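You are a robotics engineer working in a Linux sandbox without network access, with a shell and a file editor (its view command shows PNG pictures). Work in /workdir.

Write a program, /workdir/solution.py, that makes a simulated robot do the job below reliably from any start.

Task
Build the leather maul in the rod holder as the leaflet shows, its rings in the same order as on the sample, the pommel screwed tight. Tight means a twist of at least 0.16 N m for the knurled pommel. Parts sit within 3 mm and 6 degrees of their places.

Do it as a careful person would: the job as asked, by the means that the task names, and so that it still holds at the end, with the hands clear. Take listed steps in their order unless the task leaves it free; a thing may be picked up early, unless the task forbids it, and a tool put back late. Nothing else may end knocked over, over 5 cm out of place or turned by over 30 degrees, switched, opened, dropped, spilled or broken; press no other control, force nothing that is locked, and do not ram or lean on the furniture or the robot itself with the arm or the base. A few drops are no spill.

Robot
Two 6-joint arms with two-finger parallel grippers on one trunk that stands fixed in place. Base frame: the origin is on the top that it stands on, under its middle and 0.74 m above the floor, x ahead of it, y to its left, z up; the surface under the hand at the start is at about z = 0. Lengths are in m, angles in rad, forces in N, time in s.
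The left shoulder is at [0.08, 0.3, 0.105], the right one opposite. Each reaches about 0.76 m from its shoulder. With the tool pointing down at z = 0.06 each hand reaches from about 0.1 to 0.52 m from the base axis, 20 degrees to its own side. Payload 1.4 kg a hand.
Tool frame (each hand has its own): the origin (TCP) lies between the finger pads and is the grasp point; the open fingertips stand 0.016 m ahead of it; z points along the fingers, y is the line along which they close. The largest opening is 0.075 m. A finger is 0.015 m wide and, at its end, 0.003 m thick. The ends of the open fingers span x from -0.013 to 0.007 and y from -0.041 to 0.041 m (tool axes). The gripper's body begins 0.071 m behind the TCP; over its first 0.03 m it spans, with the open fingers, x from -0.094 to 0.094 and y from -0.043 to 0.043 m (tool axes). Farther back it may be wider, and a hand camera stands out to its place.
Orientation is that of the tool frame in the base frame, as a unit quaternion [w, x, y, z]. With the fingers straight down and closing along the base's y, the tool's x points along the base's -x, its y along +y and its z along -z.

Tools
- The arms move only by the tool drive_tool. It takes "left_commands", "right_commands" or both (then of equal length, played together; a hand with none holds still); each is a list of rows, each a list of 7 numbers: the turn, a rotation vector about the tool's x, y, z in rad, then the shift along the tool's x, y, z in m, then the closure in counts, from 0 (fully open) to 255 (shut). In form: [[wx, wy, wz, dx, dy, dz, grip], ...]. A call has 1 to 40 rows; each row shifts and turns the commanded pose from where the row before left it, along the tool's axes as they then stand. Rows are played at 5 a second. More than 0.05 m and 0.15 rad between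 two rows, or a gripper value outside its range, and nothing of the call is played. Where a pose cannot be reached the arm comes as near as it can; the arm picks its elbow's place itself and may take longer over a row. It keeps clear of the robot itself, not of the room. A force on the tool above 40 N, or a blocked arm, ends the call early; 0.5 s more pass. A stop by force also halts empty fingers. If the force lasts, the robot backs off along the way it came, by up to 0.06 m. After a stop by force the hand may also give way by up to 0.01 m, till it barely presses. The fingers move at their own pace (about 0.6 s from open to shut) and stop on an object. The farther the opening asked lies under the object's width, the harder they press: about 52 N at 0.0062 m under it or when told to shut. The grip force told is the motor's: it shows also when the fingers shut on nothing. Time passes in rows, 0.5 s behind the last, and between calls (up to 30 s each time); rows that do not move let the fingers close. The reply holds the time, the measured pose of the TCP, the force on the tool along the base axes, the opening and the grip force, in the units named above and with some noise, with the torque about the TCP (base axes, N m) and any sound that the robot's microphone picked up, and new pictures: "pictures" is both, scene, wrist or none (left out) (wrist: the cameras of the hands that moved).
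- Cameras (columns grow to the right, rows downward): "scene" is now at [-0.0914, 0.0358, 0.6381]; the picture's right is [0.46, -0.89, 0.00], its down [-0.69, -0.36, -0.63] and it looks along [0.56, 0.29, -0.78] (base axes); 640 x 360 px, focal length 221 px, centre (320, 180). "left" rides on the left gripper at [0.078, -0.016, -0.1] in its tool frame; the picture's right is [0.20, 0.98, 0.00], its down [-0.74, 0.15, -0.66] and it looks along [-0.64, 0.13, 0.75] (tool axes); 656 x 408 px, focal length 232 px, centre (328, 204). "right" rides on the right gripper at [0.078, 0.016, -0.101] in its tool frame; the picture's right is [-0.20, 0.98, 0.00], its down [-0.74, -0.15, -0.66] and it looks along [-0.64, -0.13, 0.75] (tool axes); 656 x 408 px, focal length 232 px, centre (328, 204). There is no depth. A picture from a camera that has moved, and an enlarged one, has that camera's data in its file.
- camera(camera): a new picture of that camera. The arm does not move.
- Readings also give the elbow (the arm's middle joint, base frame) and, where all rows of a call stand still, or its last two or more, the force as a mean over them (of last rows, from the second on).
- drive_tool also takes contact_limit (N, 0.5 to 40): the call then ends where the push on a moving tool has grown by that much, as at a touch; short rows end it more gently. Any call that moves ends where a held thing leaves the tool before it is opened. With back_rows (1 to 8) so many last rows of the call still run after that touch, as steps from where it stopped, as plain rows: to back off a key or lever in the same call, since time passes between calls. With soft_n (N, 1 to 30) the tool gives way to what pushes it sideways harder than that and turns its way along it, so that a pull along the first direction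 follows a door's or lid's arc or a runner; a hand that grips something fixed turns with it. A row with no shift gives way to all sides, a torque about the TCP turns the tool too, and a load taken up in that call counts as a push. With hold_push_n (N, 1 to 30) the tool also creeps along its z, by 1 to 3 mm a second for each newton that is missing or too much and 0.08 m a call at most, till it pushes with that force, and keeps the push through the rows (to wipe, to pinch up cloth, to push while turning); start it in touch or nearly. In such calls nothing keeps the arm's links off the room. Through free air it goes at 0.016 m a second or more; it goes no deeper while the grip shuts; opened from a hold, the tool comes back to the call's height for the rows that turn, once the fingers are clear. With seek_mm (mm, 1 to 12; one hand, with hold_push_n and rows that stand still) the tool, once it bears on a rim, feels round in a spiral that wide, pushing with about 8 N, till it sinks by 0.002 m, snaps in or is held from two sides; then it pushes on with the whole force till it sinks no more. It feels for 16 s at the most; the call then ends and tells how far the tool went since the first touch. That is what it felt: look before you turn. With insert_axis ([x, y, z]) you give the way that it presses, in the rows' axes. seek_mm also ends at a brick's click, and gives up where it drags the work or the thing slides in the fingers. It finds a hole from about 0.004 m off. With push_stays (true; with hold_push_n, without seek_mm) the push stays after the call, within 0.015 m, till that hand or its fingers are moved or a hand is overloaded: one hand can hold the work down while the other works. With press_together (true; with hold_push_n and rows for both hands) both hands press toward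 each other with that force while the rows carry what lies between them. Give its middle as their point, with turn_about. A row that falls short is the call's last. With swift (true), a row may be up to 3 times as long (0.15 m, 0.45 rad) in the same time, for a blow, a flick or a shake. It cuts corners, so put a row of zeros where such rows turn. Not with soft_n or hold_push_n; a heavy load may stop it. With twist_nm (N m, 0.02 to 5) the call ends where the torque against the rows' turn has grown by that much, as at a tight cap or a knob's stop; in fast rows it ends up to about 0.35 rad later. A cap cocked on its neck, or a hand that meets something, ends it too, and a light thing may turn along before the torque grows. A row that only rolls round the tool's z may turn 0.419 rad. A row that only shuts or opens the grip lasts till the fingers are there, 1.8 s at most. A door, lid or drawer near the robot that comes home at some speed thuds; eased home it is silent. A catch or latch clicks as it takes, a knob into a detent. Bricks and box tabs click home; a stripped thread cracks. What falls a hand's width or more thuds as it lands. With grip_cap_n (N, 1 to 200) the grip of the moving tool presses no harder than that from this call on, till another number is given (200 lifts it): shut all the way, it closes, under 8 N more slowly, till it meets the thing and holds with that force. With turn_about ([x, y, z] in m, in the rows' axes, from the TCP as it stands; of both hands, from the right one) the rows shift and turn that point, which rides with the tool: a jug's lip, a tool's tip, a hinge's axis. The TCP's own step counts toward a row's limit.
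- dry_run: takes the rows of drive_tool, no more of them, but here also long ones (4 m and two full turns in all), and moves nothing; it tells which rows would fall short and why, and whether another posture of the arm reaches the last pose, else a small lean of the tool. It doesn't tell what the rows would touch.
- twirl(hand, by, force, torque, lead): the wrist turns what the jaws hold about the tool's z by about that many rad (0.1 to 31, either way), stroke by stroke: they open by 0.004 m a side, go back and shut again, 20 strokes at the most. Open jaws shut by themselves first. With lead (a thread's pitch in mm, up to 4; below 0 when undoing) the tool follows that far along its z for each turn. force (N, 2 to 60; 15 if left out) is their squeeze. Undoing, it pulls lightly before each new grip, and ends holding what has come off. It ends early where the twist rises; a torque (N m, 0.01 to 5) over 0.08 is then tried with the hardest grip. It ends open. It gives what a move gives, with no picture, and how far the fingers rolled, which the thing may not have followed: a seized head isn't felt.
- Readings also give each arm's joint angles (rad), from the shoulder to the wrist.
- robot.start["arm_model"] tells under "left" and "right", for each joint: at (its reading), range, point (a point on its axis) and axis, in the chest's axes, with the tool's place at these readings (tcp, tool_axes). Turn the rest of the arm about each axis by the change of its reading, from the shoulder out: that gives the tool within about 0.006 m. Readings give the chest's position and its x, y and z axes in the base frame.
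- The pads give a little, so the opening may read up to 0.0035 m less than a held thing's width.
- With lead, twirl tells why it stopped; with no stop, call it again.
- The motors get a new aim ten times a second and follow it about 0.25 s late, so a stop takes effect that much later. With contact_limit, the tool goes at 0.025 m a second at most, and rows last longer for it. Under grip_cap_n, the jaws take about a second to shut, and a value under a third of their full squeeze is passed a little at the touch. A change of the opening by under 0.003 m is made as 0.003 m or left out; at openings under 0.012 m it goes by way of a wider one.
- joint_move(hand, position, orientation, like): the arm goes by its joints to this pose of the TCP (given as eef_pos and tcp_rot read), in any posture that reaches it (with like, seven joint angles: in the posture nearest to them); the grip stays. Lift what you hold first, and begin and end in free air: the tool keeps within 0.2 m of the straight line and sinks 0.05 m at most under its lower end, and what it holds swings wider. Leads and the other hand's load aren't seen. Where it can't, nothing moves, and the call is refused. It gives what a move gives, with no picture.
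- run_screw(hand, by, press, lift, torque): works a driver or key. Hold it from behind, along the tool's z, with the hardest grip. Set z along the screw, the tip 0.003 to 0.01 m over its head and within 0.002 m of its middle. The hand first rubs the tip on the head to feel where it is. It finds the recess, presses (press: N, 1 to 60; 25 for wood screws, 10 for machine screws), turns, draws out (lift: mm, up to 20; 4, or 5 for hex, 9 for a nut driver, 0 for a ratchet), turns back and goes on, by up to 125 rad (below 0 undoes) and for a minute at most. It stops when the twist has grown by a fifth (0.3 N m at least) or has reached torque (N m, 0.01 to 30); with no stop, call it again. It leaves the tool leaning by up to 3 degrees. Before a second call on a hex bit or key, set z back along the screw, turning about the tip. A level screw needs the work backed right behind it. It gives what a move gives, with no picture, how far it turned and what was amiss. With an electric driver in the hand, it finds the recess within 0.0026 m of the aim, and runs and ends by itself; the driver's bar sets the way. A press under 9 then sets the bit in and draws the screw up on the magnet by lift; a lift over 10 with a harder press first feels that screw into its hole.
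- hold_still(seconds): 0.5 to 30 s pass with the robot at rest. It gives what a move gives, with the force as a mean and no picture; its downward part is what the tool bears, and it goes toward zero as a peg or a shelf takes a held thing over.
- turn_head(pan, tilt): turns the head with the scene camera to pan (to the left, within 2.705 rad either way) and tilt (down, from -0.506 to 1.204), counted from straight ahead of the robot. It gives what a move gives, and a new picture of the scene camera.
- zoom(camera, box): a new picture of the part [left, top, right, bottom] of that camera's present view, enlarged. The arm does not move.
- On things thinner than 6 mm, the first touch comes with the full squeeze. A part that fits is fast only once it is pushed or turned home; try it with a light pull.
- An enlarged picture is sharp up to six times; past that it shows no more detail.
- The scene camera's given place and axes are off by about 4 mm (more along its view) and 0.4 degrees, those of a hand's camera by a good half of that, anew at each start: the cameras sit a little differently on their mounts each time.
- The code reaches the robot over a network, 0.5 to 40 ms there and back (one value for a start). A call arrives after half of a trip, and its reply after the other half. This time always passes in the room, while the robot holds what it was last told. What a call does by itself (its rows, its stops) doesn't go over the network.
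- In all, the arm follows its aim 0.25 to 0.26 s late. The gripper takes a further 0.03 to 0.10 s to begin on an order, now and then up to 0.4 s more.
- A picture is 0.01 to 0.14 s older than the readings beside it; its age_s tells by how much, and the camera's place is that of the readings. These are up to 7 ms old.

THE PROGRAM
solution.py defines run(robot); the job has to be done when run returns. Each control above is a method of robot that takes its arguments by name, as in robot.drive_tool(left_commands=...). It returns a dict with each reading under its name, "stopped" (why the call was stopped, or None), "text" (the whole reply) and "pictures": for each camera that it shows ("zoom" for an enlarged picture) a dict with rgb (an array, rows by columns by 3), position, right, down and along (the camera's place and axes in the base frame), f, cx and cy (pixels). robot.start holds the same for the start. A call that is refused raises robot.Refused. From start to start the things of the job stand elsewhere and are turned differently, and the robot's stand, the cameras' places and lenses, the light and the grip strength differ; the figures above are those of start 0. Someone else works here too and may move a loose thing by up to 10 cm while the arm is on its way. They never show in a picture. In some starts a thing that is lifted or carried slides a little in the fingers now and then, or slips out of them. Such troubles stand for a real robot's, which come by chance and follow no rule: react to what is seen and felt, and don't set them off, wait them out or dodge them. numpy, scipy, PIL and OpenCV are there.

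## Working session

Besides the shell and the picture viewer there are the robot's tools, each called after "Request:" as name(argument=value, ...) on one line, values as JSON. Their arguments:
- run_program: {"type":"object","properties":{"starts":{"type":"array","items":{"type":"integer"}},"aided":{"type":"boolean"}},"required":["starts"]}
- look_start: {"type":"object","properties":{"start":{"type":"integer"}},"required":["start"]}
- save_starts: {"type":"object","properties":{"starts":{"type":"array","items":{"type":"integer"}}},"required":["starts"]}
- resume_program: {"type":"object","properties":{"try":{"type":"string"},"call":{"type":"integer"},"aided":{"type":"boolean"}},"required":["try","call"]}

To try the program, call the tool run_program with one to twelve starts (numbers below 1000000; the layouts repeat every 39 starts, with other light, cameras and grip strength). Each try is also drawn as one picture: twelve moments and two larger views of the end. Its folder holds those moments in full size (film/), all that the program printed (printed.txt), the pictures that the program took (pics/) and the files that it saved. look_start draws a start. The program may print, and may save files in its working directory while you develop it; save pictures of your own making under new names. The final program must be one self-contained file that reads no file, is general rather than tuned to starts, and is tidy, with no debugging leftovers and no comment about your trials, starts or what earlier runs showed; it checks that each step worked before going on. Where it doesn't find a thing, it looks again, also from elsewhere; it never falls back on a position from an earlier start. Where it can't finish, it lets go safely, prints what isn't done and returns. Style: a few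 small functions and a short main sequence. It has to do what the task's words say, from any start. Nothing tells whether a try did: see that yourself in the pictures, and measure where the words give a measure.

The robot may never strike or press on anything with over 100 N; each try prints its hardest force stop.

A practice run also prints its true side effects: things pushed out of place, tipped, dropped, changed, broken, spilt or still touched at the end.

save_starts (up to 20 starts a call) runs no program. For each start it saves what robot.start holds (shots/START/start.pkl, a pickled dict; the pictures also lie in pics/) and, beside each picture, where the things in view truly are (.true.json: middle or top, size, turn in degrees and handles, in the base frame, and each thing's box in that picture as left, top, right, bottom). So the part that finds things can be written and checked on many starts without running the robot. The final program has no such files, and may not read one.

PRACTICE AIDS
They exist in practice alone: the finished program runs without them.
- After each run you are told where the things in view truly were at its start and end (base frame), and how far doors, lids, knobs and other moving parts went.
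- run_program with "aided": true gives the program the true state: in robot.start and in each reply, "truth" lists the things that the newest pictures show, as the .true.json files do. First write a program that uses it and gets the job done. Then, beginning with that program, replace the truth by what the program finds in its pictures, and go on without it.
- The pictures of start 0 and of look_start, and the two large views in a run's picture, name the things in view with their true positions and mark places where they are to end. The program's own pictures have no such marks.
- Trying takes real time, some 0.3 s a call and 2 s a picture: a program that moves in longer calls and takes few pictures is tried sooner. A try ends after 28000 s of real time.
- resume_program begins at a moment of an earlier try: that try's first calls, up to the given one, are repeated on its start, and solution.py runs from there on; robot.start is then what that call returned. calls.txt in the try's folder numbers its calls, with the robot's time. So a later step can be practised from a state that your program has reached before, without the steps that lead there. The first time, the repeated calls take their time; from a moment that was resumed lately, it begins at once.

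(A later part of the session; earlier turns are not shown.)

```bash
cd /workdir && wc -l src/*.py && cat src/10_geometry.py src/20_outline.py
```

```text
   90 src/10_geometry.py
  202 src/20_outline.py
   81 src/25_parts.py
  206 src/30_arm.py
  250 src/40_survey.py
  133 src/50_bench.py
  102 src/55_plan.py
 1064 total
"""Builds the leather maul: rod, discs, collar, rings in the sample's order, washer, pommel."""
import itertools
from dataclasses import dataclass, field

import cv2
import numpy as np
from scipy import ndimage
from scipy.linalg import block_diag
from scipy.spatial import distance
from scipy.spatial.transform import Rotation

UP = np.array([0., 0., 1.])
FLAT = np.array([1., 1., 0.])
DEG = np.pi / 180
MM = 1e-3


class Trouble(Exception):
    """A step did not work."""


class Stopped(Trouble):
    """A move was cut short."""


# ---------------------------------------------------------------- geometry

def norm(v):
    return np.linalg.norm(v, axis=-1)


def unit(v):
    return v / np.maximum(norm(v), 1e-12)[..., None]


def turn(vector):
    return Rotation.from_rotvec(vector).as_matrix()


def turn_vector(matrix):
    return Rotation.from_matrix(matrix).as_rotvec()


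def angle(a, b):
    return np.arctan2(norm(np.cross(a, b)), a @ b)


def align(a, b):
    """The smallest turn that takes direction a to direction b."""
    return turn(unit(np.cross(a, b)) * angle(a, b))


def circle(angles):
    return np.stack([np.cos(angles), np.sin(angles), np.zeros_like(angles)], -1)


def leeway(direction, along, across):
    """Freedom to shift by so much along a direction, and so much across it."""
    return across * np.eye(3) + (along - across) * np.outer(unit(direction), unit(direction))


def pointing(heading, lean):
    """Tool axes with level jaws and the fingers leaning from straight down toward a heading."""
    return turn(UP * heading) @ turn([0, np.pi - lean, 0])


@dataclass
class Pose:
    p: np.ndarray
    R: np.ndarray = field(default_factory=lambda: np.eye(3))

    def __matmul__(self, other):
        if isinstance(other, Pose):
            return Pose(self @ other.p, self.R @ other.R)
        return self.p + np.asarray(other) @ self.R.T

    def __add__(self, shift):
        return Pose(self.p + shift, self.R)

    @property
    def inverse(self):
        return Pose(-self.p @ self.R, self.R.T)

    @property
    def axis(self):
        return self.R[:, 2]

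    def turned(self, R, about):
        return Pose(about + R @ (self.p - about), R @ self.R)


# ---------------------------------------------------------------- shapes and their outlines in a picture

@dataclass
class Solid:
    """A convex body round the z axis: (radius, height) pairs in mm, from the bottom up."""
    profile: list
    sides: int = 0
    bore: float = 0.

    def __post_init__(self):
        self.r, self.z = np.array(self.profile, float).T * MM

    def hides(self, points, eye):
        """Which points lie behind it, all in its own frame."""
        ray = eye - points
        behind = np.zeros(len(points), bool)
        inner = np.cos(np.pi / self.sides) if self.sides else 1
        for r, low, high in zip((self.r[1:] + self.r[:-1]) / 2 * inner, self.z, self.z[1:]):
            enter, leave = np.clip(np.sort([(z - points[:, 2]) / ray[:, 2] for z in (low, high)], 0), 1e-3, 1)
            nearest = np.clip(-(points * ray * FLAT).sum(1) / norm(ray * FLAT) ** 2, enter, leave)
            behind |= (enter < leave) & (norm((points + nearest[:, None] * ray) * FLAT) < r - .1 * MM)
        return behind

    def distance(self, points):
        out, up = norm(points * FLAT) - self.r.max(), np.maximum(self.z[0] - points[..., 2], points[..., 2] - self.z[-1])
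        return np.hypot(out.clip(0), up.clip(0)) + np.maximum(out, up).clip(None, 0)

    def corners(self):
        return (self.r[:, None, None] * self.rim(24)[0] + self.z[:, None, None] * UP).reshape(-1, 3)

    def rim(self, count):
        """Points round a rim of radius one, and the outward directions there."""
        out = circle((np.arange(count) + .5) * 2 * np.pi / count)
        if not self.sides:
            return out, out
        face = circle((np.arange(count) * self.sides // count + .5) * 2 * np.pi / self.sides)
        return out * np.cos(np.pi / self.sides) / (out * face).sum(1)[:, None], face

    def edges(self, eye, count=60):
        """Points on the edges that can be seen from the eye, and the edges' directions."""
        normals = np.vstack([[0, -1], unit(np.c_[np.diff(self.z), -np.diff(self.r)]), [0, 1]])
        rim, out = self.rim(count)
        along, found = np.cross(UP, out), []
        for k, (r, z) in enumerate(zip(self.r, self.z)):
            points = r * rim + z * UP
            below, above = (((eye - points) * (n[0] * out + n[1] * UP)).sum(1) > 0 for n in normals[k:k + 2])
            seen = below | above if normals[k] @ normals[k + 1] < .91 else below ^ above
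            found.append((points[seen], along[seen]))
        for z, facing in ((self.z[0], eye[2] < self.z[0]), (self.z[-1], eye[2] > self.z[-1])):
            if self.bore and facing:
                found.append(((self.bore * MM * rim + z * UP)[::2], along[::2]))
        for k, n in enumerate(normals[1:-1]):
            for side in self.flanks(eye, k, n):
                ends = self.r[k:k + 2, None] * side + self.z[k:k + 2, None] * UP
                number = min(int(norm(ends[1] - ends[0]) / self.r.max() * count / 8), count)
                points = np.linspace(*ends, number + 2)[1:-1]
                found.append((points, np.tile(unit(ends[1] - ends[0]), (number, 1))))
        return [np.vstack(column) for column in zip(*found)]

    def flanks(self, eye, k, normal):
        """Directions from the axis to the upright edges of the k-th band."""
        if self.sides:
            corners = np.arange(self.sides) * 2 * np.pi / self.sides
            front = circle(corners + np.pi / self.sides) @ eye > self.r[k] * np.cos(np.pi / self.sides)
            return circle(corners[front | np.roll(front, 1)])
        cosine = (self.r[k] - normal[1] * (eye[2] - self.z[k]) / normal[0]) / norm(eye * FLAT)
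        return circle(np.arctan2(eye[1], eye[0]) + np.arccos(cosine) * np.array([-1, 1])) if abs(cosine) < 1 else []


@dataclass
class Slab:
    """A box, in mm, known by the outline of its top."""
    length: float
    width: float
    height: float

    def hides(self, points, eye):
        top = UP * self.height * MM
        crossing = points + (eye - points) * (top - points)[:, 2:] / (eye - points)[:, 2:]
        return (points[:, 2] < top[2] - MM) & (self.distance(crossing) < 1e-6)

    def distance(self, points):
        out = abs(points - UP * self.height / 2 * MM) - np.array([self.length, self.width, self.height]) / 2 * MM
        return norm(out.clip(0)) + out.max(-1).clip(None, 0)

    def corners(self):
        top = np.array([[1, 1, 2], [-1, 1, 2], [-1, -1, 2], [1, -1, 2]]) * [self.length, self.width, self.height] / 2 * MM
        return np.vstack([top, top * FLAT])

    def edges(self, eye, count=30):
        starts = self.corners()[:4]
        ends = np.roll(starts, 1, 0)
        return np.linspace(starts, ends, count + 2)[1:-1].reshape(-1, 3), np.tile(unit(ends - starts), (count, 1))


def annulus(radius, height, bore):
    return [Solid([(radius - 1, 0), (radius, 1), (radius, height - 1), (radius - 1, height)], bore=bore)]


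class Picture:
    def __init__(self, data):
        self.rgb, self.f, self.centre = data["rgb"], data["f"], np.array([data["cx"], data["cy"]])
        self.pose = Pose(np.array(data["position"]), np.array([data["right"], data["down"], data["along"]]).T)
        self.size = np.array(self.rgb.shape[1::-1])
        self.lab = cv2.cvtColor(self.rgb.astype("f4") / 255, cv2.COLOR_RGB2Lab)

    def project(self, points):
        local = self.pose.inverse @ points
        return self.centre + self.f * local[..., :2] / np.maximum(local[..., 2:], MM)

    def ray(self, pixel):
        return unit(self.pose.R @ np.r_[pixel - self.centre, self.f])

    def spot(self, pixel, height):
        ray = self.ray(pixel)
        return self.pose.p + ray * (height - self.pose.p[2]) / ray[2]

    def shows(self, pixels, border=3):
        return ((pixels > border) & (pixels < self.size - border)).all(-1)


def sample(image, pixels):
    flat = (pixels.reshape(-1, 2) - .5).astype("f4")
    rows = np.vstack([flat, np.zeros((-len(flat) % 512, 2), "f4")]).reshape(-1, 512, 2)
    values = cv2.remap(image, rows, None, cv2.INTER_LINEAR, borderMode=cv2.BORDER_REPLICATE)
    return values.reshape(rows.size // 2, -1)[:len(flat)].reshape(pixels.shape[:-1] + image.shape[2:])


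def hidden(points, eye, shape, pose):
    return np.any([solid.hides(pose.inverse @ points, pose.inverse @ eye) for solid in shape], 0)


def outline(picture, shape, pose, covers, border=3):
    """A shape's visible edge points in its own frame, and the edges' directions in the picture."""
    eye, found = pose.inverse @ picture.pose.p, []
    for solid in shape:
        points, along = solid.edges(eye)
        free = ~np.any([other.hides(points, eye) & (other is not solid) for other in shape], 0)
        found.append((points[free], along[free]))
    points, along = (np.vstack(column) for column in zip(*found))
    pixels = picture.project(pose @ points)
    keep = picture.shows(pixels, border)
    for cover in covers:
        keep &= ~hidden(pose @ points, picture.pose.p, *cover)
    return points[keep], unit(picture.project(pose @ (points + .1 * MM * along)) - pixels)[keep]


def nearest_edges(image, pixels, along, reach):
    """How far across each outline point the nearest clear edge lies, and how clear it is."""
    steps = np.arange(-reach - 1.5, reach + 1.6, .5)
    lines = pixels[:, None] + steps[:, None] * (along[:, ::-1] * [1, -1])[:, None]
    values = sum(sample(image, lines + k * along[:, None]) for k in (-2, 0, 2)) / 3
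    slope = norm(values[:, 4:] - values[:, :-4])
    left, middle, right = slope[:, :-2], slope[:, 1:-1], slope[:, 2:]
    peaks = middle * ((middle >= left) & (middle > right))
    best = np.arange(len(pixels)), (peaks * np.exp(-.5 * (steps[3:-3] / reach) ** 2)).argmax(1)
    shift = .25 * (left - right)[best] / np.minimum((left + right - 2 * middle)[best], -1e-6)
    return steps[3:-3][best[1]] + np.clip(shift, -.5, .5), peaks[best] ** 2 / (peaks[best] ** 2 + 9)


def fit(picture, shape, guess, shift, tilt=0., spin=0., covers=()):
    """The pose near the guess at which the shape's outline meets the picture's edges, and the share that does."""
    spread = block_diag(shift * np.eye(3) if np.ndim(shift) < 2 else shift, guess.R * [*np.broadcast_to(tilt, 2), spin])
    spread = spread[:, spread.any(0)].T
    count, random = len(spread), np.random.default_rng(0)

    def pose(x):
        return Pose(guess.p + (x @ spread)[:3], turn((x @ spread)[3:]) @ guess.R)

    def pixels(points, xs):
        moves = xs @ spread
        return picture.project(guess.p + moves[:, None, :3] + points @ guess.R.T @ turn(-moves[:, 3:]))

    x, scatter = np.zeros(count), np.eye(count)
    for tries in (1200, 800, 400, 300, 300, 300):
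        points, along = outline(picture, shape, pose(x), covers)
        if len(points) < 12:
            return guess, 0.
        xs = np.vstack([x, random.multivariate_normal(x, scatter, tries)])
        at, across = pixels(points, xs), along[:, ::-1] * [1, -1]
        blur = float(np.clip(np.median((at * across).sum(2).std(0)) / 8, 1, 5))
        image = cv2.GaussianBlur(picture.lab, (0, 0), blur)
        slope = norm(sample(image, at + blur * across) - sample(image, at - blur * across))
        best = xs[np.argsort(.004 * (xs ** 2).sum(1) - (slope / (slope + 5)).mean(1))[:20]]
        x, scatter = best[0], 1.2 * np.cov(best.T) + 1e-6 * np.eye(count)
    image = cv2.GaussianBlur(picture.lab, (0, 0), 1)
    for reach in (6, 4, 3, 2, 2):
        points, along = outline(picture, shape, pose(x), covers)
        if len(points) < 12:
            return guess, 0.
        at = pixels(points, x[None])[0]
        offset, clear = nearest_edges(image, at, along, reach)
        jacobian = ((pixels(points, x + np.eye(count) * 1e-3) - at) * along[:, ::-1] * [1, -1]).sum(2) / 1e-3
        step = np.zeros(count)
        for _ in range(6):
            miss = offset - step @ jacobian
            weighted = jacobian * clear / (1 + (3 * miss / reach) ** 2)
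            step = np.linalg.solve(weighted @ jacobian.T + np.eye(count), weighted @ offset - x)
        x = x + step
    return pose(x), float((clear / (1 + (miss / 1.2) ** 4)).mean())
```

```bash
cd /workdir && cat src/25_parts.py src/30_arm.py
```

```text
# ---------------------------------------------------------------- the things of the job

def unlike(colours, tint):
    """How far colours lie from a tint, allowing for a white sheen on it."""
    off, sheen = colours - np.float32(tint), np.float32([-.1, -.2, 0]) - np.float32(tint)
    return norm(off - (off @ sheen / (sheen @ sheen)).clip(0, .35)[..., None] * sheen)


@dataclass(eq=False)
class Kind:
    """A kind of thing. Its origin is the middle of its underside."""
    name: str
    shape: list
    tints: list = ()
    weight: float = 0.
    count: int = 1

    def __post_init__(self):
        corners = np.vstack([solid.corners() for solid in self.shape])
        self.radius, self.height = norm(corners * FLAT).max(), corners[:, 2].max()
        self.waist = norm(self.shape[-1].corners() * FLAT).max()

    def off_colour(self, colours):
        return np.min([unlike(colours, tint) for tint in self.tints], 0)


@dataclass(eq=False)
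class Thing:
    kind: Kind
    pose: Pose
    colour: object = None
    quality: float = 1.

    @property
    def middle(self):
        return self.pose @ (UP * self.kind.height / 2)

    @property
    def corners(self):
        return self.pose @ np.vstack([solid.corners() for solid in self.kind.shape])

    def distance(self, points):
        local = self.pose.inverse @ points
        return np.min([solid.distance(local) for solid in self.kind.shape], 0)


STEEL = [(-.1, -.2, -.18)]
BRASS = [(.15, .75, -.17), (.15, .6, -.24), (.08, .5, -.03)]
LEATHERS = {"black": (-.11, -.25, -.34), "red": (.85, -.18, -.36), "brown": (.25, .08, -.26), "tan": (.11, .18, -.04)}
DOME = [(15, 0), (18, 3.2), (18, 17.5), (14.6, 23.5), (13.5, 24.5), (7, 27), (.5, 28.3)]
ROD = Kind("rod", [Solid([(13.8, 0), (13.8, 10)], sides=6), Solid([(26, 10), (26, 15)]), Solid([(5, 15), (5, 226.2), (4, 228)])],
           STEEL, 2.5)
DISC = Kind("rawhide disc", annulus(28, 16, 5.5), [(-.03, .01, .02)], .5, 5)
COLLAR = Kind("brass collar", annulus(21, 9, 5.5), BRASS, 1.)
RING = Kind("leather ring", annulus(16.5, 10.5, 5.5), list(LEATHERS.values()), .1, 10)
WASHER = Kind("steel washer", annulus(15, 3, 5.5), STEEL, .15)
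POMMEL = Kind("pommel", [Solid(DOME)], BRASS, 1.5)
STAND = Kind("wooden stand", annulus(23, 12, 15), [(.16, .18, -.12)])
HOLDER = Kind("rod holder", [Slab(120, 120, 18), Solid([(34, 18), (34, 32)])])
MAT = Kind("mat", [Slab(220, 260, 9)])
LEAFLET = Kind("leaflet", [Slab(304, 425, 0)])
SAMPLE = Kind("sample", [Solid([(28, 35), (28, 115)]), Solid([(21, 115), (21, 124)]), Solid([(16.5, 124), (16.5, 229)]),
                         Solid([(r, z + 232) for r, z in DOME])])
PEDESTAL = Kind("pedestal", [Slab(100, 100, 30)], [(.22, .2, -.15)])
POST = Thing(Kind("camera post", [Solid([(55, 0), (55, 30)]), Solid([(30, 30), (30, 450)])]), Pose(np.array([-.07, 0, 0])))
PLATES = [Thing(Kind("base plate", [Slab(74, 214, 10)]), Pose(np.array([.06, y, 0]))) for y in (-.3, .3)]
SOCKET = [Solid([(14.3, 31.9), (14.3, 32)], sides=6)]
TIP = [Solid([(5, -50), (5, -18.4)]), Solid([(4.98, -18.4), (4.98, -1.85), (4, 0)])]


@dataclass
class Fingers:
    """Both fingers in the tool's frame, for what they hide."""
    width: float
    middle: float

    def hides(self, points, eye):
        x, y, z = (points + unit(eye - points) * np.arange(0, .05, .002)[:, None, None]).T
        back, out = .016 - z, abs(y - self.middle) - self.width / 2
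        return ((back > 0) & (x < .008) & (x > -.008 - 1.15 * back) & (out > -.0007) & (out < .004 + .35 * back)).any(1)

# ---------------------------------------------------------------- the arms

JOINTS = [0, 1, 3, 4, 5, 6]
SQUARE = np.array([0, 0, 90, 90, 90, 0]) * DEG
PARKED = np.array([0, -38, 97, 6, 90, 80]) * DEG
FRICTION = np.array([1.1, 1.2, 1.3, 2., 1.4, 1.3]) * DEG
STIFFNESS = np.array([80., 80., 80., 10., 10., 10.])
WIDEST = 75 * MM
LINK_BALLS = [[(60, 30, 50), (75, 100, 52)],
              [(80, 160, 36), (80, 200, 32), (80, 240, 32), (80, 280, 34), (80, 320, 40), (80, 369, 56)],
              [(100, 415, 55), (150, 429, 44), (195, 429, 34), (235, 429, 32), (275, 429, 34)],
              [(325, 429, 42), (365, 405, 40), (360, 355, 40)],
              [(325, 355, 35)]]


class Arm:
    """Kinematics of one arm, its readings, and the pose that it was last told."""

    def __init__(self, robot, hand):
        self.robot, self.hand = robot, hand
        model, chest = robot.start["arm_model"][hand], robot.start["chest position"]
        self.zero, self.range, self.axes = (np.array(model[key])[JOINTS] for key in ("at", "range", "axis"))
        self.pivots = np.array(model["point"])[JOINTS] + chest
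        self.tool = Pose(np.add(model["tcp"], chest), Rotation.from_matrix(np.transpose(model["tool_axes"])).as_matrix())
        self.pivots, self.axes, self.tool, self.zero = *self.joints(SQUARE), self.forward(SQUARE), SQUARE
        self.read(robot.start)
        self.told, self.opening, self.held = self.pose, WIDEST, None
        self.view = Picture(robot.start["pictures"][hand])
        self.mount = self.pose.inverse @ self.view.pose
        self.bear(0)

    def links(self, q):
        """Turn and shift of each link from the square posture, for one posture or many."""
        R, t, turns, shifts = np.eye(3), np.zeros(3), [], []
        for pivot, axis, change in zip(self.pivots, unit(self.axes), (q - self.zero).T):
            step = turn(change[..., None] * axis)
            R, t = R @ step, t + (R @ (pivot - step @ pivot)[..., None])[..., 0]
            turns.append(R)
            shifts.append(t)
        return np.array(turns), np.array(shifts)

    def joints(self, q):
        R, t = self.links(q)
        return np.einsum("kij,kj->ki", R, self.pivots) + t, np.einsum("kij,kj->ki", R, self.axes)

    def forward(self, q):
        R, t = self.links(q)
        return Pose(t[-1], R[-1]) @ self.tool

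    def hand_balls(self, opening, held=None):
        """Balls (x, y, z, radius) in the tool's frame round the fingers, the gripper, the camera and what is held."""
        balls = [(x, side * (opening / 2 / MM + r - 1), 16 - back, r) for side in (-1, 1)
                 for back, r in ((3, 3), (12, 4), (26, 7), (45, 11), (65, 14)) for x in np.linspace(8 - r, 1.5 * r - 8 - 1.15 * back, 3)]
        balls += [(x, y, -83, 20) for x in (-8, -45, -78) for y in (-25, 25)]
        balls += [(-44, 0, -120, 33), (-44, 0, -160, 33), (40, 0, -122, 15), (85, -16 * np.sign(self.pivots[0, 1]), -112, 22)]
        balls = np.array(balls) * MM
        balls[:, 3] += .06 * norm(balls[:, :3])
        for solid in held.kind.shape if held else ():
            low, high, r = solid.z[0], solid.z[-1], solid.r.max()
            small = min(r, (high - low) / 2)
            points = circle(np.arange(10) * .63) * (r - small) + np.linspace(low + small, high - small, 10)[:, None] * UP
            balls = np.vstack([balls, np.c_[held.pose @ points, np.full(10, small)]])
        return balls

    def body(self, qs, opening, held=None):
        """Middles of balls round the whole arm for some postures, their radii, and the links that they ride on."""
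        arm = [(k, x * MM, self.pivots[0, 1], z * MM, (r + 2 * k) * MM) for k, link in enumerate(LINK_BALLS) for x, z, r in link]
        hand = self.hand_balls(opening, held)
        balls = np.vstack([arm, np.c_[np.full(len(hand), 5), self.tool @ hand[:, :3], hand[:, 3]]])
        links = balls[:, 0].astype(int)
        R, t = self.links(np.atleast_2d(qs))
        return np.einsum("knij,kj->nki", R[links], balls[:, 1:4]) + t[links].swapaxes(0, 1), balls[:, 4], links

    def jacobian(self, point):
        pivots, axes = self.joints(self.q)
        return np.c_[np.cross(axes, point - pivots), axes].T

    def solve(self, pose, spare=2 * DEG):
        """The posture for a pose of the tool, or None."""
        base, shoulder, elbow, bend = self.pivots[:4]
        centre = np.r_[self.pivots[5, :2], self.pivots[4, 2]]
        motion = pose @ self.tool.inverse
        wrist = motion @ centre - base
        heading = np.arctan2(wrist[1], wrist[0])
        pitch, side, roll = Rotation.from_matrix(turn(-UP * heading) @ motion.R).as_euler("YXZ")
        reach = base + wrist @ turn(UP * heading) - turn([0, pitch, 0]) @ (centre - bend) - shoulder
        upper, fore, reach = (v[0] + 1j * v[2] for v in (elbow - shoulder, bend - elbow, reach))
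        cosine = (abs(reach) ** 2 - abs(upper) ** 2 - abs(fore) ** 2) / (2 * abs(upper * fore))
        if abs(cosine) > .98 or norm(wrist * FLAT) < .05:
            return None
        fold = np.angle(fore / upper) + np.arccos(cosine)
        swing = np.angle((upper + fore * np.exp(-1j * fold)) / reach)
        signs = np.sign(self.axes[range(6), [2, 1, 1, 1, 0, 2]])
        q = SQUARE + signs * [heading, swing, fold, pitch - swing - fold, side, roll]
        return q if (q > self.range[:, 0] + spare).all() and (q < self.range[:, 1] - spare).all() else None

    def bearing(self, point):
        return np.arctan2(*(point - self.pivots[0])[1::-1])

    def read(self, reply):
        w, x, y, z = reply[self.hand + "_tcp_rot"]
        self.pose = Pose(np.array(reply[self.hand + "_eef_pos"]), Rotation.from_quat([x, y, z, w]).as_matrix())
        self.q = np.array(reply[self.hand + "_joint angles"])[JOINTS]
        self.width, self.reply = reply[self.hand + "_gripper_width"], reply

    def bear(self, weight):
        """Sets how far a command has to lead each joint, either way, before it moves under this load."""
        sag = self.jacobian(self.pose.p)[2] * weight / STIFFNESS
        self.lead = np.array([sag - FRICTION, sag + FRICTION])

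    def drive(self, poses, step=.045, **options):
        """Moves straight from pose to pose."""
        rows = []
        for pose in poses:
            shift, spin = pose.p - self.told.p, turn_vector(self.told.R.T @ pose.R)
            count = int(max(norm(shift) / step, norm(spin) / min(3.1 * step + .06, .14))) + 1
            for k in range(count):
                row = np.r_[spin, shift @ self.told.R @ turn(spin * k / count)] / count
                rows.append([*row.tolist(), round(255 * (1 - self.opening / WIDEST))])
            self.told = pose
        for first in range(0, len(rows), 40):
            self.read(self.robot.drive_tool(**{self.hand + "_commands": rows[first:first + 40]}, **options))
            reason = self.reply["stopped"] or "out of reach" in self.reply["text"] and "a pose is out of reach"
            if reason:
                self.jump(self.pose)
                raise Stopped(reason)

    def sweep(self, start, goal):
        """Poses on the way that is straight in the joints."""
        R, t = (v[-1] for v in self.links(np.linspace(start, goal, 9)))
        reach = norm(np.diff(R @ self.tool.p + t, axis=0)).max() / .043
        spin = norm(turn_vector(R[1:] @ R[:-1].transpose(0, 2, 1))).max() / .135
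        return [self.forward(q) for q in np.linspace(start, goal, int(8 * max(reach, spin)) + 2)[1:]]

    def jump(self, pose):
        """A short move after which the commanded pose is known again."""
        q = np.insert(self.q, 2, 0).tolist()
        orientation = np.roll(Rotation.from_matrix(pose.R).as_quat(), 1).tolist()
        self.read(self.robot.joint_move(hand=self.hand, position=pose.p.tolist(), orientation=orientation, like=q))
        self.told = pose

    def glide(self, poses, step=.012, **options):
        """Follows straight lines closely: each joint's command leads by what its friction takes."""
        path = [self.pose]
        for goal in poses:
            start = path[-1]
            shift, spin = goal.p - start.p, turn_vector(goal.R @ start.R.T)
            shares = np.linspace(0, 1, int(max(norm(shift), .1 * norm(spin)) / step) + 2)[1:]
            path += [Pose(start.p + share * shift, turn(share * spin) @ start.R) for share in shares]
        qs = [self.solve(pose, 0) for pose in path]
        if any(q is None for q in qs):
            raise Trouble("a pose is out of reach")
        qs = np.array(qs) + self.q - qs[0]
        ways = (np.diff(qs, axis=0) / (.1 * step)).clip(-1, 1)
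        leads = self.lead.mean(0) + .7 * FRICTION * ways
        self.drive([self.forward(q) for q in (*(qs[1:] + leads), qs[-1] + leads[-1], qs[-1] + self.lead.mean(0))], **options)

    def nudge(self, goal, point, slack, tries=5, step=.008):
        """Brings a point of the tool to its place at the goal, in pulses that break the joints' friction."""
        for _ in range(tries):
            miss = np.r_[goal @ point - self.pose @ point, turn_vector(goal.R @ self.pose.R.T)] / slack
            change = fewest_joints(self.jacobian(self.pose @ point) / np.c_[slack], miss)
            if abs(miss).max() < 1 or not change.any():
                return
            start, way, middle = self.q, np.sign(change), self.lead.mean(0)
            lead = np.choose(way.astype(int) + 1, [self.lead[0], middle, self.lead[1]])
            push = change + lead + way * np.minimum(.6 * abs(change), abs(lead - middle) / 2)
            ramp = np.linspace(lead, change + lead, int(norm(goal @ point - self.pose @ point) / step) + 2)[1:-1]
            self.drive([self.forward(start + q) for q in (*ramp, push, change + middle)])
            went = self.q - start
            stuck = way * np.clip(abs(change), .004, .01)
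            self.lead += [way < 0, way > 0] * np.where(abs(went) < .0008, stuck, np.clip((change - went) / 2, -.006, .006))

    def jaws(self, opening, **options):
        self.opening = min(opening, WIDEST)
        self.drive([self.told], **options)

    def holds(self):
        return abs(self.width - 2 * self.held.kind.waist + .001) < .005

    def fingers(self):
        """The fingers, as a cover."""
        return [Fingers(self.width, 0)], self.pose

    def look(self, point, zoom):
        """An enlarged picture of a point from the hand's camera."""
        self.view.pose = self.pose @ self.mount
        return enlarge(self.robot, self.hand, self.view, self.view.project(point), zoom)


def fewest_joints(jacobian, miss):
    """A change of few joints that mends most of the miss."""
    damping = (.03 if abs(miss[3:]).max() < 1 else .0005) * (jacobian ** 2).sum(0)
    used = np.array(list(itertools.product((0, 1), repeat=6)))
    parts = jacobian * used[:, None]
    changes = np.linalg.solve(parts.transpose(0, 2, 1) @ parts + np.diag(damping), (miss @ parts)[..., None])[..., 0]
    costs = norm(miss - changes @ jacobian.T) ** 2 + (used * 1e-4 + changes ** 2) @ damping
    return changes[1:][costs[1:].argmin()]


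def enlarge(robot, camera, view, pixel, zoom):
    half = view.size / zoom / 2
    middle = np.clip(pixel, half, view.size - half)
    return Picture(robot.zoom(camera=camera, box=np.r_[middle - half, middle + half].tolist())["pictures"]["zoom"])
```

```bash
cd /workdir && cat src/40_survey.py
```

```text
# ---------------------------------------------------------------- finding things on the bench

LEVEL = .015
PEG = .0105


def overhead(pictures):
    """A view straight down, a pixel to the mm, pieced from a wide picture and enlargements of it."""
    eye, size = pictures[0].pose.p, (1700, 800)
    view = dict(position=eye, right=[0, -1, 0], down=[-1, 0, 0], along=[0, 0, -1],
                f=(eye[2] - LEVEL) / MM, cx=(.85 - eye[1]) / MM, cy=(.75 - eye[0]) / MM)
    axes = np.transpose([view["right"], view["down"], view["along"]])

    def lens(f, cx, cy):
        return np.array([[f, 0, cx - .5], [0, f, cy - .5], [0, 0, 1]])

    layers = []
    for picture in pictures:
        warp = lens(picture.f, *picture.centre) @ picture.pose.R.T @ axes @ np.linalg.inv(lens(view["f"], view["cx"], view["cy"]))
        margin = np.minimum.outer(*(np.bartlett(n) * n for n in picture.size[::-1]))
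        layer = np.dstack([picture.rgb, margin]).astype("f4")
        layers.append(cv2.warpPerspective(layer, warp, size, flags=cv2.INTER_LINEAR | cv2.WARP_INVERSE_MAP))
    wide = layers[0][..., :3]
    total, weight = wide * 1e-3, np.full(wide.shape, 1e-3)
    for layer in layers[1:]:
        shown, margin = layer[..., 3] > 4, np.maximum(layer[..., 3:] - 4, 0)
        total += layer[..., :3] * margin * wide[shown].sum(0) / (layer[shown, :3].sum(0) + 1)
        weight += margin
    return Picture(dict(view, rgb=total / weight))


def tint(rgb, wood):
    """Colour against the wood's, as logarithms: red to green, green to blue, and a third of the lightness."""
    return np.log((rgb + 8) / (wood + 8)) @ np.float32([[1, 0, 0], [-1, 1, 1 / 3], [0, -1, 0]])


class Scan:
    """The edges and colours in an overhead view, from which each thing is wiped once it is found."""

    def __init__(self, view, wood):
        image = cv2.GaussianBlur(view.lab, (0, 0), 1)
        right, down = (cv2.Sobel(image, -1, k, 1 - k, scale=.125) for k in (1, 0))
        directions = ((down - 1j * right) ** 2).sum(2) / ((right ** 2 + down ** 2).sum(2) + 1.5)
        self.edges = [(directions * np.exp(-k * np.pi / 4 * 1j)).real.clip(0).astype("f4") for k in range(8)]
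        self.view, self.colours = view, tint(cv2.blur(view.rgb.astype("f4"), (3, 3)), wood).astype("f4")
        self.open, self.covers = (view.rgb.max(2) > 0).astype("u1"), []

    def patch(self, points):
        hull = cv2.convexHull(self.view.project(points).clip(-1e4, 1e4).astype("i4"))
        return cv2.fillConvexPoly(np.zeros_like(self.open), hull, 1)

    def wipe(self, thing):
        self.covers.append((thing.kind.shape, thing.pose))
        for solid in thing.kind.shape:
            self.open[cv2.dilate(self.patch(thing.pose @ solid.corners()), np.ones((5, 5))) > 0] = 0

    def wipe_arm(self, arm):
        points, radii, _ = arm.body(arm.q, arm.opening)
        for point, radius in zip(points[0], radii):
            if point[2] < self.view.pose.p[2] - .1:
                self.open[self.patch(point + .9 * radius * circle(np.arange(16) * .39)) > 0] = 0

    def areas(self, mask):
        """The pixels of a mask's two largest areas."""
        mask = cv2.morphologyEx(mask * self.open, cv2.MORPH_OPEN, np.ones((9, 9)))
        labels = ndimage.label(cv2.dilate(mask, np.ones((25, 25))))[0] * mask
        return [np.argwhere(labels == k)[:, ::-1] for k in np.argsort(-np.bincount(labels[labels > 0], minlength=3))[:2]]

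    def search(self, kind, attitudes, step=.004):
        """Poses all over the bench at which a kind's outline lies on edges of its colour, with their scores, the best first."""
        tinted = (kind.off_colour(self.colours) < .12).astype("u1") if kind.tints else self.open
        mask = self.open * cv2.dilate(cv2.erode(tinted, np.ones((2, 2))), np.ones((8, 8)))
        edges = np.array([cv2.dilate(way * mask, cv2.getStructuringElement(cv2.MORPH_ELLIPSE, (5, 5))) for way in self.edges])
        cells, offsets = np.mgrid[.05:.7:.2, -.7:.8:.2].transpose(1, 2, 0), np.arange(-.1, .0999, step)
        scores = np.zeros((len(attitudes), cells.shape[0], len(offsets), cells.shape[1], len(offsets)))
        for k, i, j in np.ndindex(len(attitudes), *cells.shape[:2]):
            pose = attitudes[k] + np.r_[cells[i, j], 0]
            points, along = outline(self.view, kind.shape, pose, (), border=-200)
            pixels = self.view.project((pose @ points)[:, None] + offsets[:, None] * FLAT).clip(0, self.view.size - 1).astype(int)
            ways = np.round(np.arctan2(along[:, 1], along[:, 0]) * 8 / np.pi).astype(int) % 8
            scores[k, i, :, j] = edges[ways[:, None, None], pixels[:, :, None, 1], pixels[:, None, :, 0]].sum(0) / max(len(ways), 50)
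        scores = scores.reshape(len(attitudes), len(cells) * len(offsets), -1)
        best = cv2.GaussianBlur(scores.max(0), (3, 3), .5)
        spots = np.argwhere(best == ndimage.maximum_filter(best, 7))
        return [(best[i, j], attitudes[scores[:, i, j].argmax()] + np.r_[cells[0, 0] - .1 + [i * step, j * step], 0])
                for i, j in spots[np.argsort(-best[tuple(spots.T)])[:kind.count + 4]]]

    def fixture(self, kind, guesses, spin, shift=.004):
        """The best match for a thing that stands flat on the bench."""
        pose, quality = max((fit(self.view, kind.shape, pose, shift * FLAT, 0, spin) for pose in guesses), key=lambda pair: pair[1])
        if quality < .2:
            raise Trouble(f"the {kind.name} is not in sight")
        return Thing(kind, pose, quality=quality)


def headings(first, last, step, pose=Pose(np.zeros(3))):
    return [pose.turned(turn(UP * yaw * DEG), np.zeros(3)) for yaw in range(first, last, step)]


def box(name, low, high):
    low, high = np.array(low), np.array(high)
    return Thing(Kind(name, [Slab(*(high - low) / MM)]), Pose(np.r_[(low + high)[:2] / 2, low[2]]))


def find_top(scan):
    """The wooden top, from its far left corner."""
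    wooden = cv2.erode((norm(scan.colours * [1, 1, .3]) < .08).astype("u1"), np.ones((5, 5)))
    corner = scan.view.spot(np.array([np.argmax(wooden.mean(0) > .12), np.argmax(wooden.mean(1) > .05)]) - 2, 0)
    return box("bench", corner - [.9, 1.16, .1], corner)


def find_leaflet(scan, top):
    paper = (scan.colours[..., 2] > 0) & (scan.colours[..., 1] < -.07)
    pixels = scan.areas(cv2.dilate(paper * scan.patch(top.corners), np.ones((5, 5))))[0]
    if len(pixels) < 20000:
        raise Trouble("the leaflet is not in sight")
    left, right = (scan.view.spot(pixels[(pixels @ [side, 2]).argmax()] - [2 * side, 2], 0) for side in (-1, 1))
    R = align(np.array([0., 1., 0.]), left - right) @ turn([0, -60 * DEG, 0])
    return Thing(LEAFLET, Pose((left + right) / 2 + R[:, 0] * .152, R))


def find_mats(scan):
    for pixels in scan.areas(norm((scan.colours - [.025, -.06, -.11]) * [1, 1.2, .5]) < .055):
        if len(pixels) > 10000:
            middle = scan.view.spot((pixels.min(0) + pixels.max(0)) / 2, MAT.height) * FLAT
            guesses = [pose + middle + shift for pose in headings(-4, 5, 4) for shift in .014 * circle(np.arange(4) * np.pi / 2)]
            yield scan.fixture(MAT, guesses, .03, .01)


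def find_fixtures(scan, top):
    leaflet = find_leaflet(scan, top)
    scan.wipe(leaflet)
    holder = scan.fixture(HOLDER, [pose for _, pose in scan.search(HOLDER, headings(-45, 45, 15))], .06)
    socket = scan.fixture(Kind("socket", SOCKET), [holder.pose @ pose for pose in headings(0, 60, 30)], .02, .001)
    holder.pose.R = holder.pose.R @ turn(UP * np.pi / 2 * (np.cos(6 * turn_vector(holder.pose.R.T @ socket.pose.R)[2]) < 0))
    scan.wipe(holder)
    sample = scan.fixture(SAMPLE, [pose for _, pose in scan.search(SAMPLE, headings(0, 1, 1))], 0)
    scan.wipe(sample)
    pedestal = scan.fixture(PEDESTAL, [pose + sample.pose.p for pose in headings(-45, 45, 15)], .1)
    return [holder, sample, leaflet, pedestal, *find_mats(scan)]


def ground(fixed, points):
    """The height of the bench, or of a mat or a plate, under some points."""
    return np.max([thing.kind.shape[0].height * MM * (thing.distance(points * FLAT + UP * MM) < 0)
                   for thing in fixed if thing.kind in (MAT, HOLDER, PEDESTAL)], 0)


def resting(fixed, kind, place):
    """How a round thing can rest at a place: flat, or leaning on an edge."""
    around, radius = circle(np.arange(36) * np.pi / 18), kind.shape[0].r[0]
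    heights = ground(fixed, place + radius * around)
    step, share = heights.max(), np.mean(heights > 0)
    levels = [step] * int(share > .35) + [0] * int(share < .25)
    poses = [Pose(place * FLAT + UP * (level + PEG * (kind is WASHER))) for level in levels]
    if 0 < share < .75:
        slope = np.arcsin(min(step / radius / (1 + max(np.cos(np.pi * share), 0)), .7))
        poses.append(Pose(place * FLAT + UP * radius * np.sin(slope), turn(np.cross(unit(heights @ around), UP) * slope)))
    return poses


def settle(scan, fixed, kind, guess):
    """Fits a part where a search has seen it, resting on whatever is there."""
    view, rim, fits = scan.view, UP * min(kind.height, .015), []
    pixel = view.project(guess @ rim)
    for pose in resting(fixed, kind, guess.p):
        pose += view.spot(pixel, (pose @ rim)[2]) - pose @ rim
        fits.append(fit(view, kind.shape, pose, .003 * FLAT, .12 * (pose.axis[2] < 1)))
    if max(quality for _, quality in fits) < .6:
        fits.append(fit(view, kind.shape, guess, .003 * FLAT, .15))
    pose, quality = max(fits, key=lambda pair: pair[1] + .05 * (pair[0].axis[2] == 1))
    face = pose @ (rim + circle(np.arange(24) * .26) * kind.radius * .8)
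    colour = np.median(sample(scan.colours, view.project(face)), 0)
    return Thing(kind, pose, colour, quality - max(kind.off_colour(colour) - .07, 0) * 2)


def find_round(scan, fixed, wanted):
    """The round things that lie flat or lean on an edge."""
    attitudes = [Pose(UP * .007)] + headings(0, 360, 90, Pose(UP * .007, turn([.42, 0, 0])))
    hits = [(score, kind, pose) for kind in wanted for score, pose in scan.search(kind, attitudes)]
    found = []
    for part in sorted((settle(scan, fixed, kind, pose) for score, kind, pose in hits if score > .42), key=lambda part: -part.quality):
        if part.quality > .33 and all(norm(part.middle - other.middle) > .025 for other in found):
            found.append(part)
    return found


def lying(low, high, step):
    """Attitudes of a thing on its side that rests on two of its rims (radius, height)."""
    R = turn([0, np.pi / 2 + np.arctan2(low[0] - high[0], high[1] - low[1]), 0])
    return headings(0, 360, step, Pose(-UP * (R @ [low[0], 0, low[1]])[2], R))


def find_rod(scan, fixed):
    """The rod, standing or else lying."""
    view, fits = scan.view, []
    for _, pose in scan.search(ROD, [Pose(UP * .004)])[:3]:
        foot = view.spot(view.project(pose.p), ground(fixed, pose.p + .01 * circle(np.arange(6))).max())
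        fits += [fit(view, ROD.shape, Pose(foot, turn(UP * spin)), .003 * FLAT, .005, .1) for spin in (0, .5)]
    if max(quality for _, quality in fits) < .5:
        head = Kind("head", ROD.shape[1:2] + [Solid([(5, 15), (5, 70)])], STEEL)
        for _, pose in scan.search(head, lying((.026, .015), (.005, .226), 10))[:3]:
            fits += [fit(view, ROD.shape, Pose(pose.p, pose.R @ turn(UP * spin)), leeway(pose.p - view.pose.p, .003, .003), .06, .15, scan.covers)
                     for spin in (0, .5)]
    pose, quality = max(fits, key=lambda pair: pair[1])
    return [Thing(ROD, pose, quality=quality)] * (quality > .3)


def photograph(robot):
    """A wide picture of the bench and enlargements of all its parts."""
    wide = Picture(robot.turn_head(pan=0., tilt=1.)["pictures"]["scene"])
    spots = np.array([(x, y, 0) for x in (.15, .46) for y in (.52, .175, -.175, -.52)])
    return [wide] + [enlarge(robot, "scene", wide, wide.project(spot), (wide.pose.inverse @ spot)[2] * 1050 / wide.f) for spot in spots]


def find_room(top, holder):
    """The walls at the bench's far and left edges, and the shelf that overhangs its right side."""
    (x, y, _), (front, middle, _) = top.corners.max(0), holder.pose.p
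    return [box("back wall", (x + .01, -2, 0), (2, 2, 2)), box("left wall", (-1, y, 0), (2, 2, 2)),
            box("shelf", (front + .165, -2, .39), (2, middle - .22, 1))]


def leather(colour):
    return min(LEATHERS, key=lambda name: unlike(colour, LEATHERS[name]))


def band_colour(picture, wood, pose, height):
    """The colour of a stack of rings at some height."""
    eye = pose.inverse @ picture.pose.p
    points = circle(np.arctan2(eye[1], eye[0]) + np.linspace(-.7, .7, 15)) * RING.radius + UP * height
    return np.median(tint(sample(picture.rgb.astype("f4"), picture.project(pose @ points)), wood), 0)


def exposure(picture, wide):
    """How much brighter an enlargement is than the picture that it is cut from."""
    pixels = np.mgrid[.1:.9:20j, .1:.9:20j].reshape(2, -1).T * picture.size
    points = picture.pose @ np.c_[pixels - picture.centre, np.full(len(pixels), picture.f)]
    return np.mean(sample(picture.rgb.astype("f4"), pixels), 0) / np.mean(sample(wide.rgb.astype("f4"), wide.project(points)), 0)


def ring_order(robot, wide, wood, pose):
    """The leathers of the sample's rings, from the bottom up."""
    picture = enlarge(robot, "scene", wide, wide.project(pose @ (UP * .17)), min(1200 / wide.f, 6))
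    pose, quality = fit(picture, SAMPLE.shape, pose, .003 * FLAT)
    if quality < .25:
        raise Trouble("the sample's rings cannot be made out")
    heights = SAMPLE.shape[2].z[0] + (np.arange(RING.count) + .5) * RING.height
    return [leather(band_colour(picture, wood * exposure(picture, wide), pose, height)) for height in heights]
```

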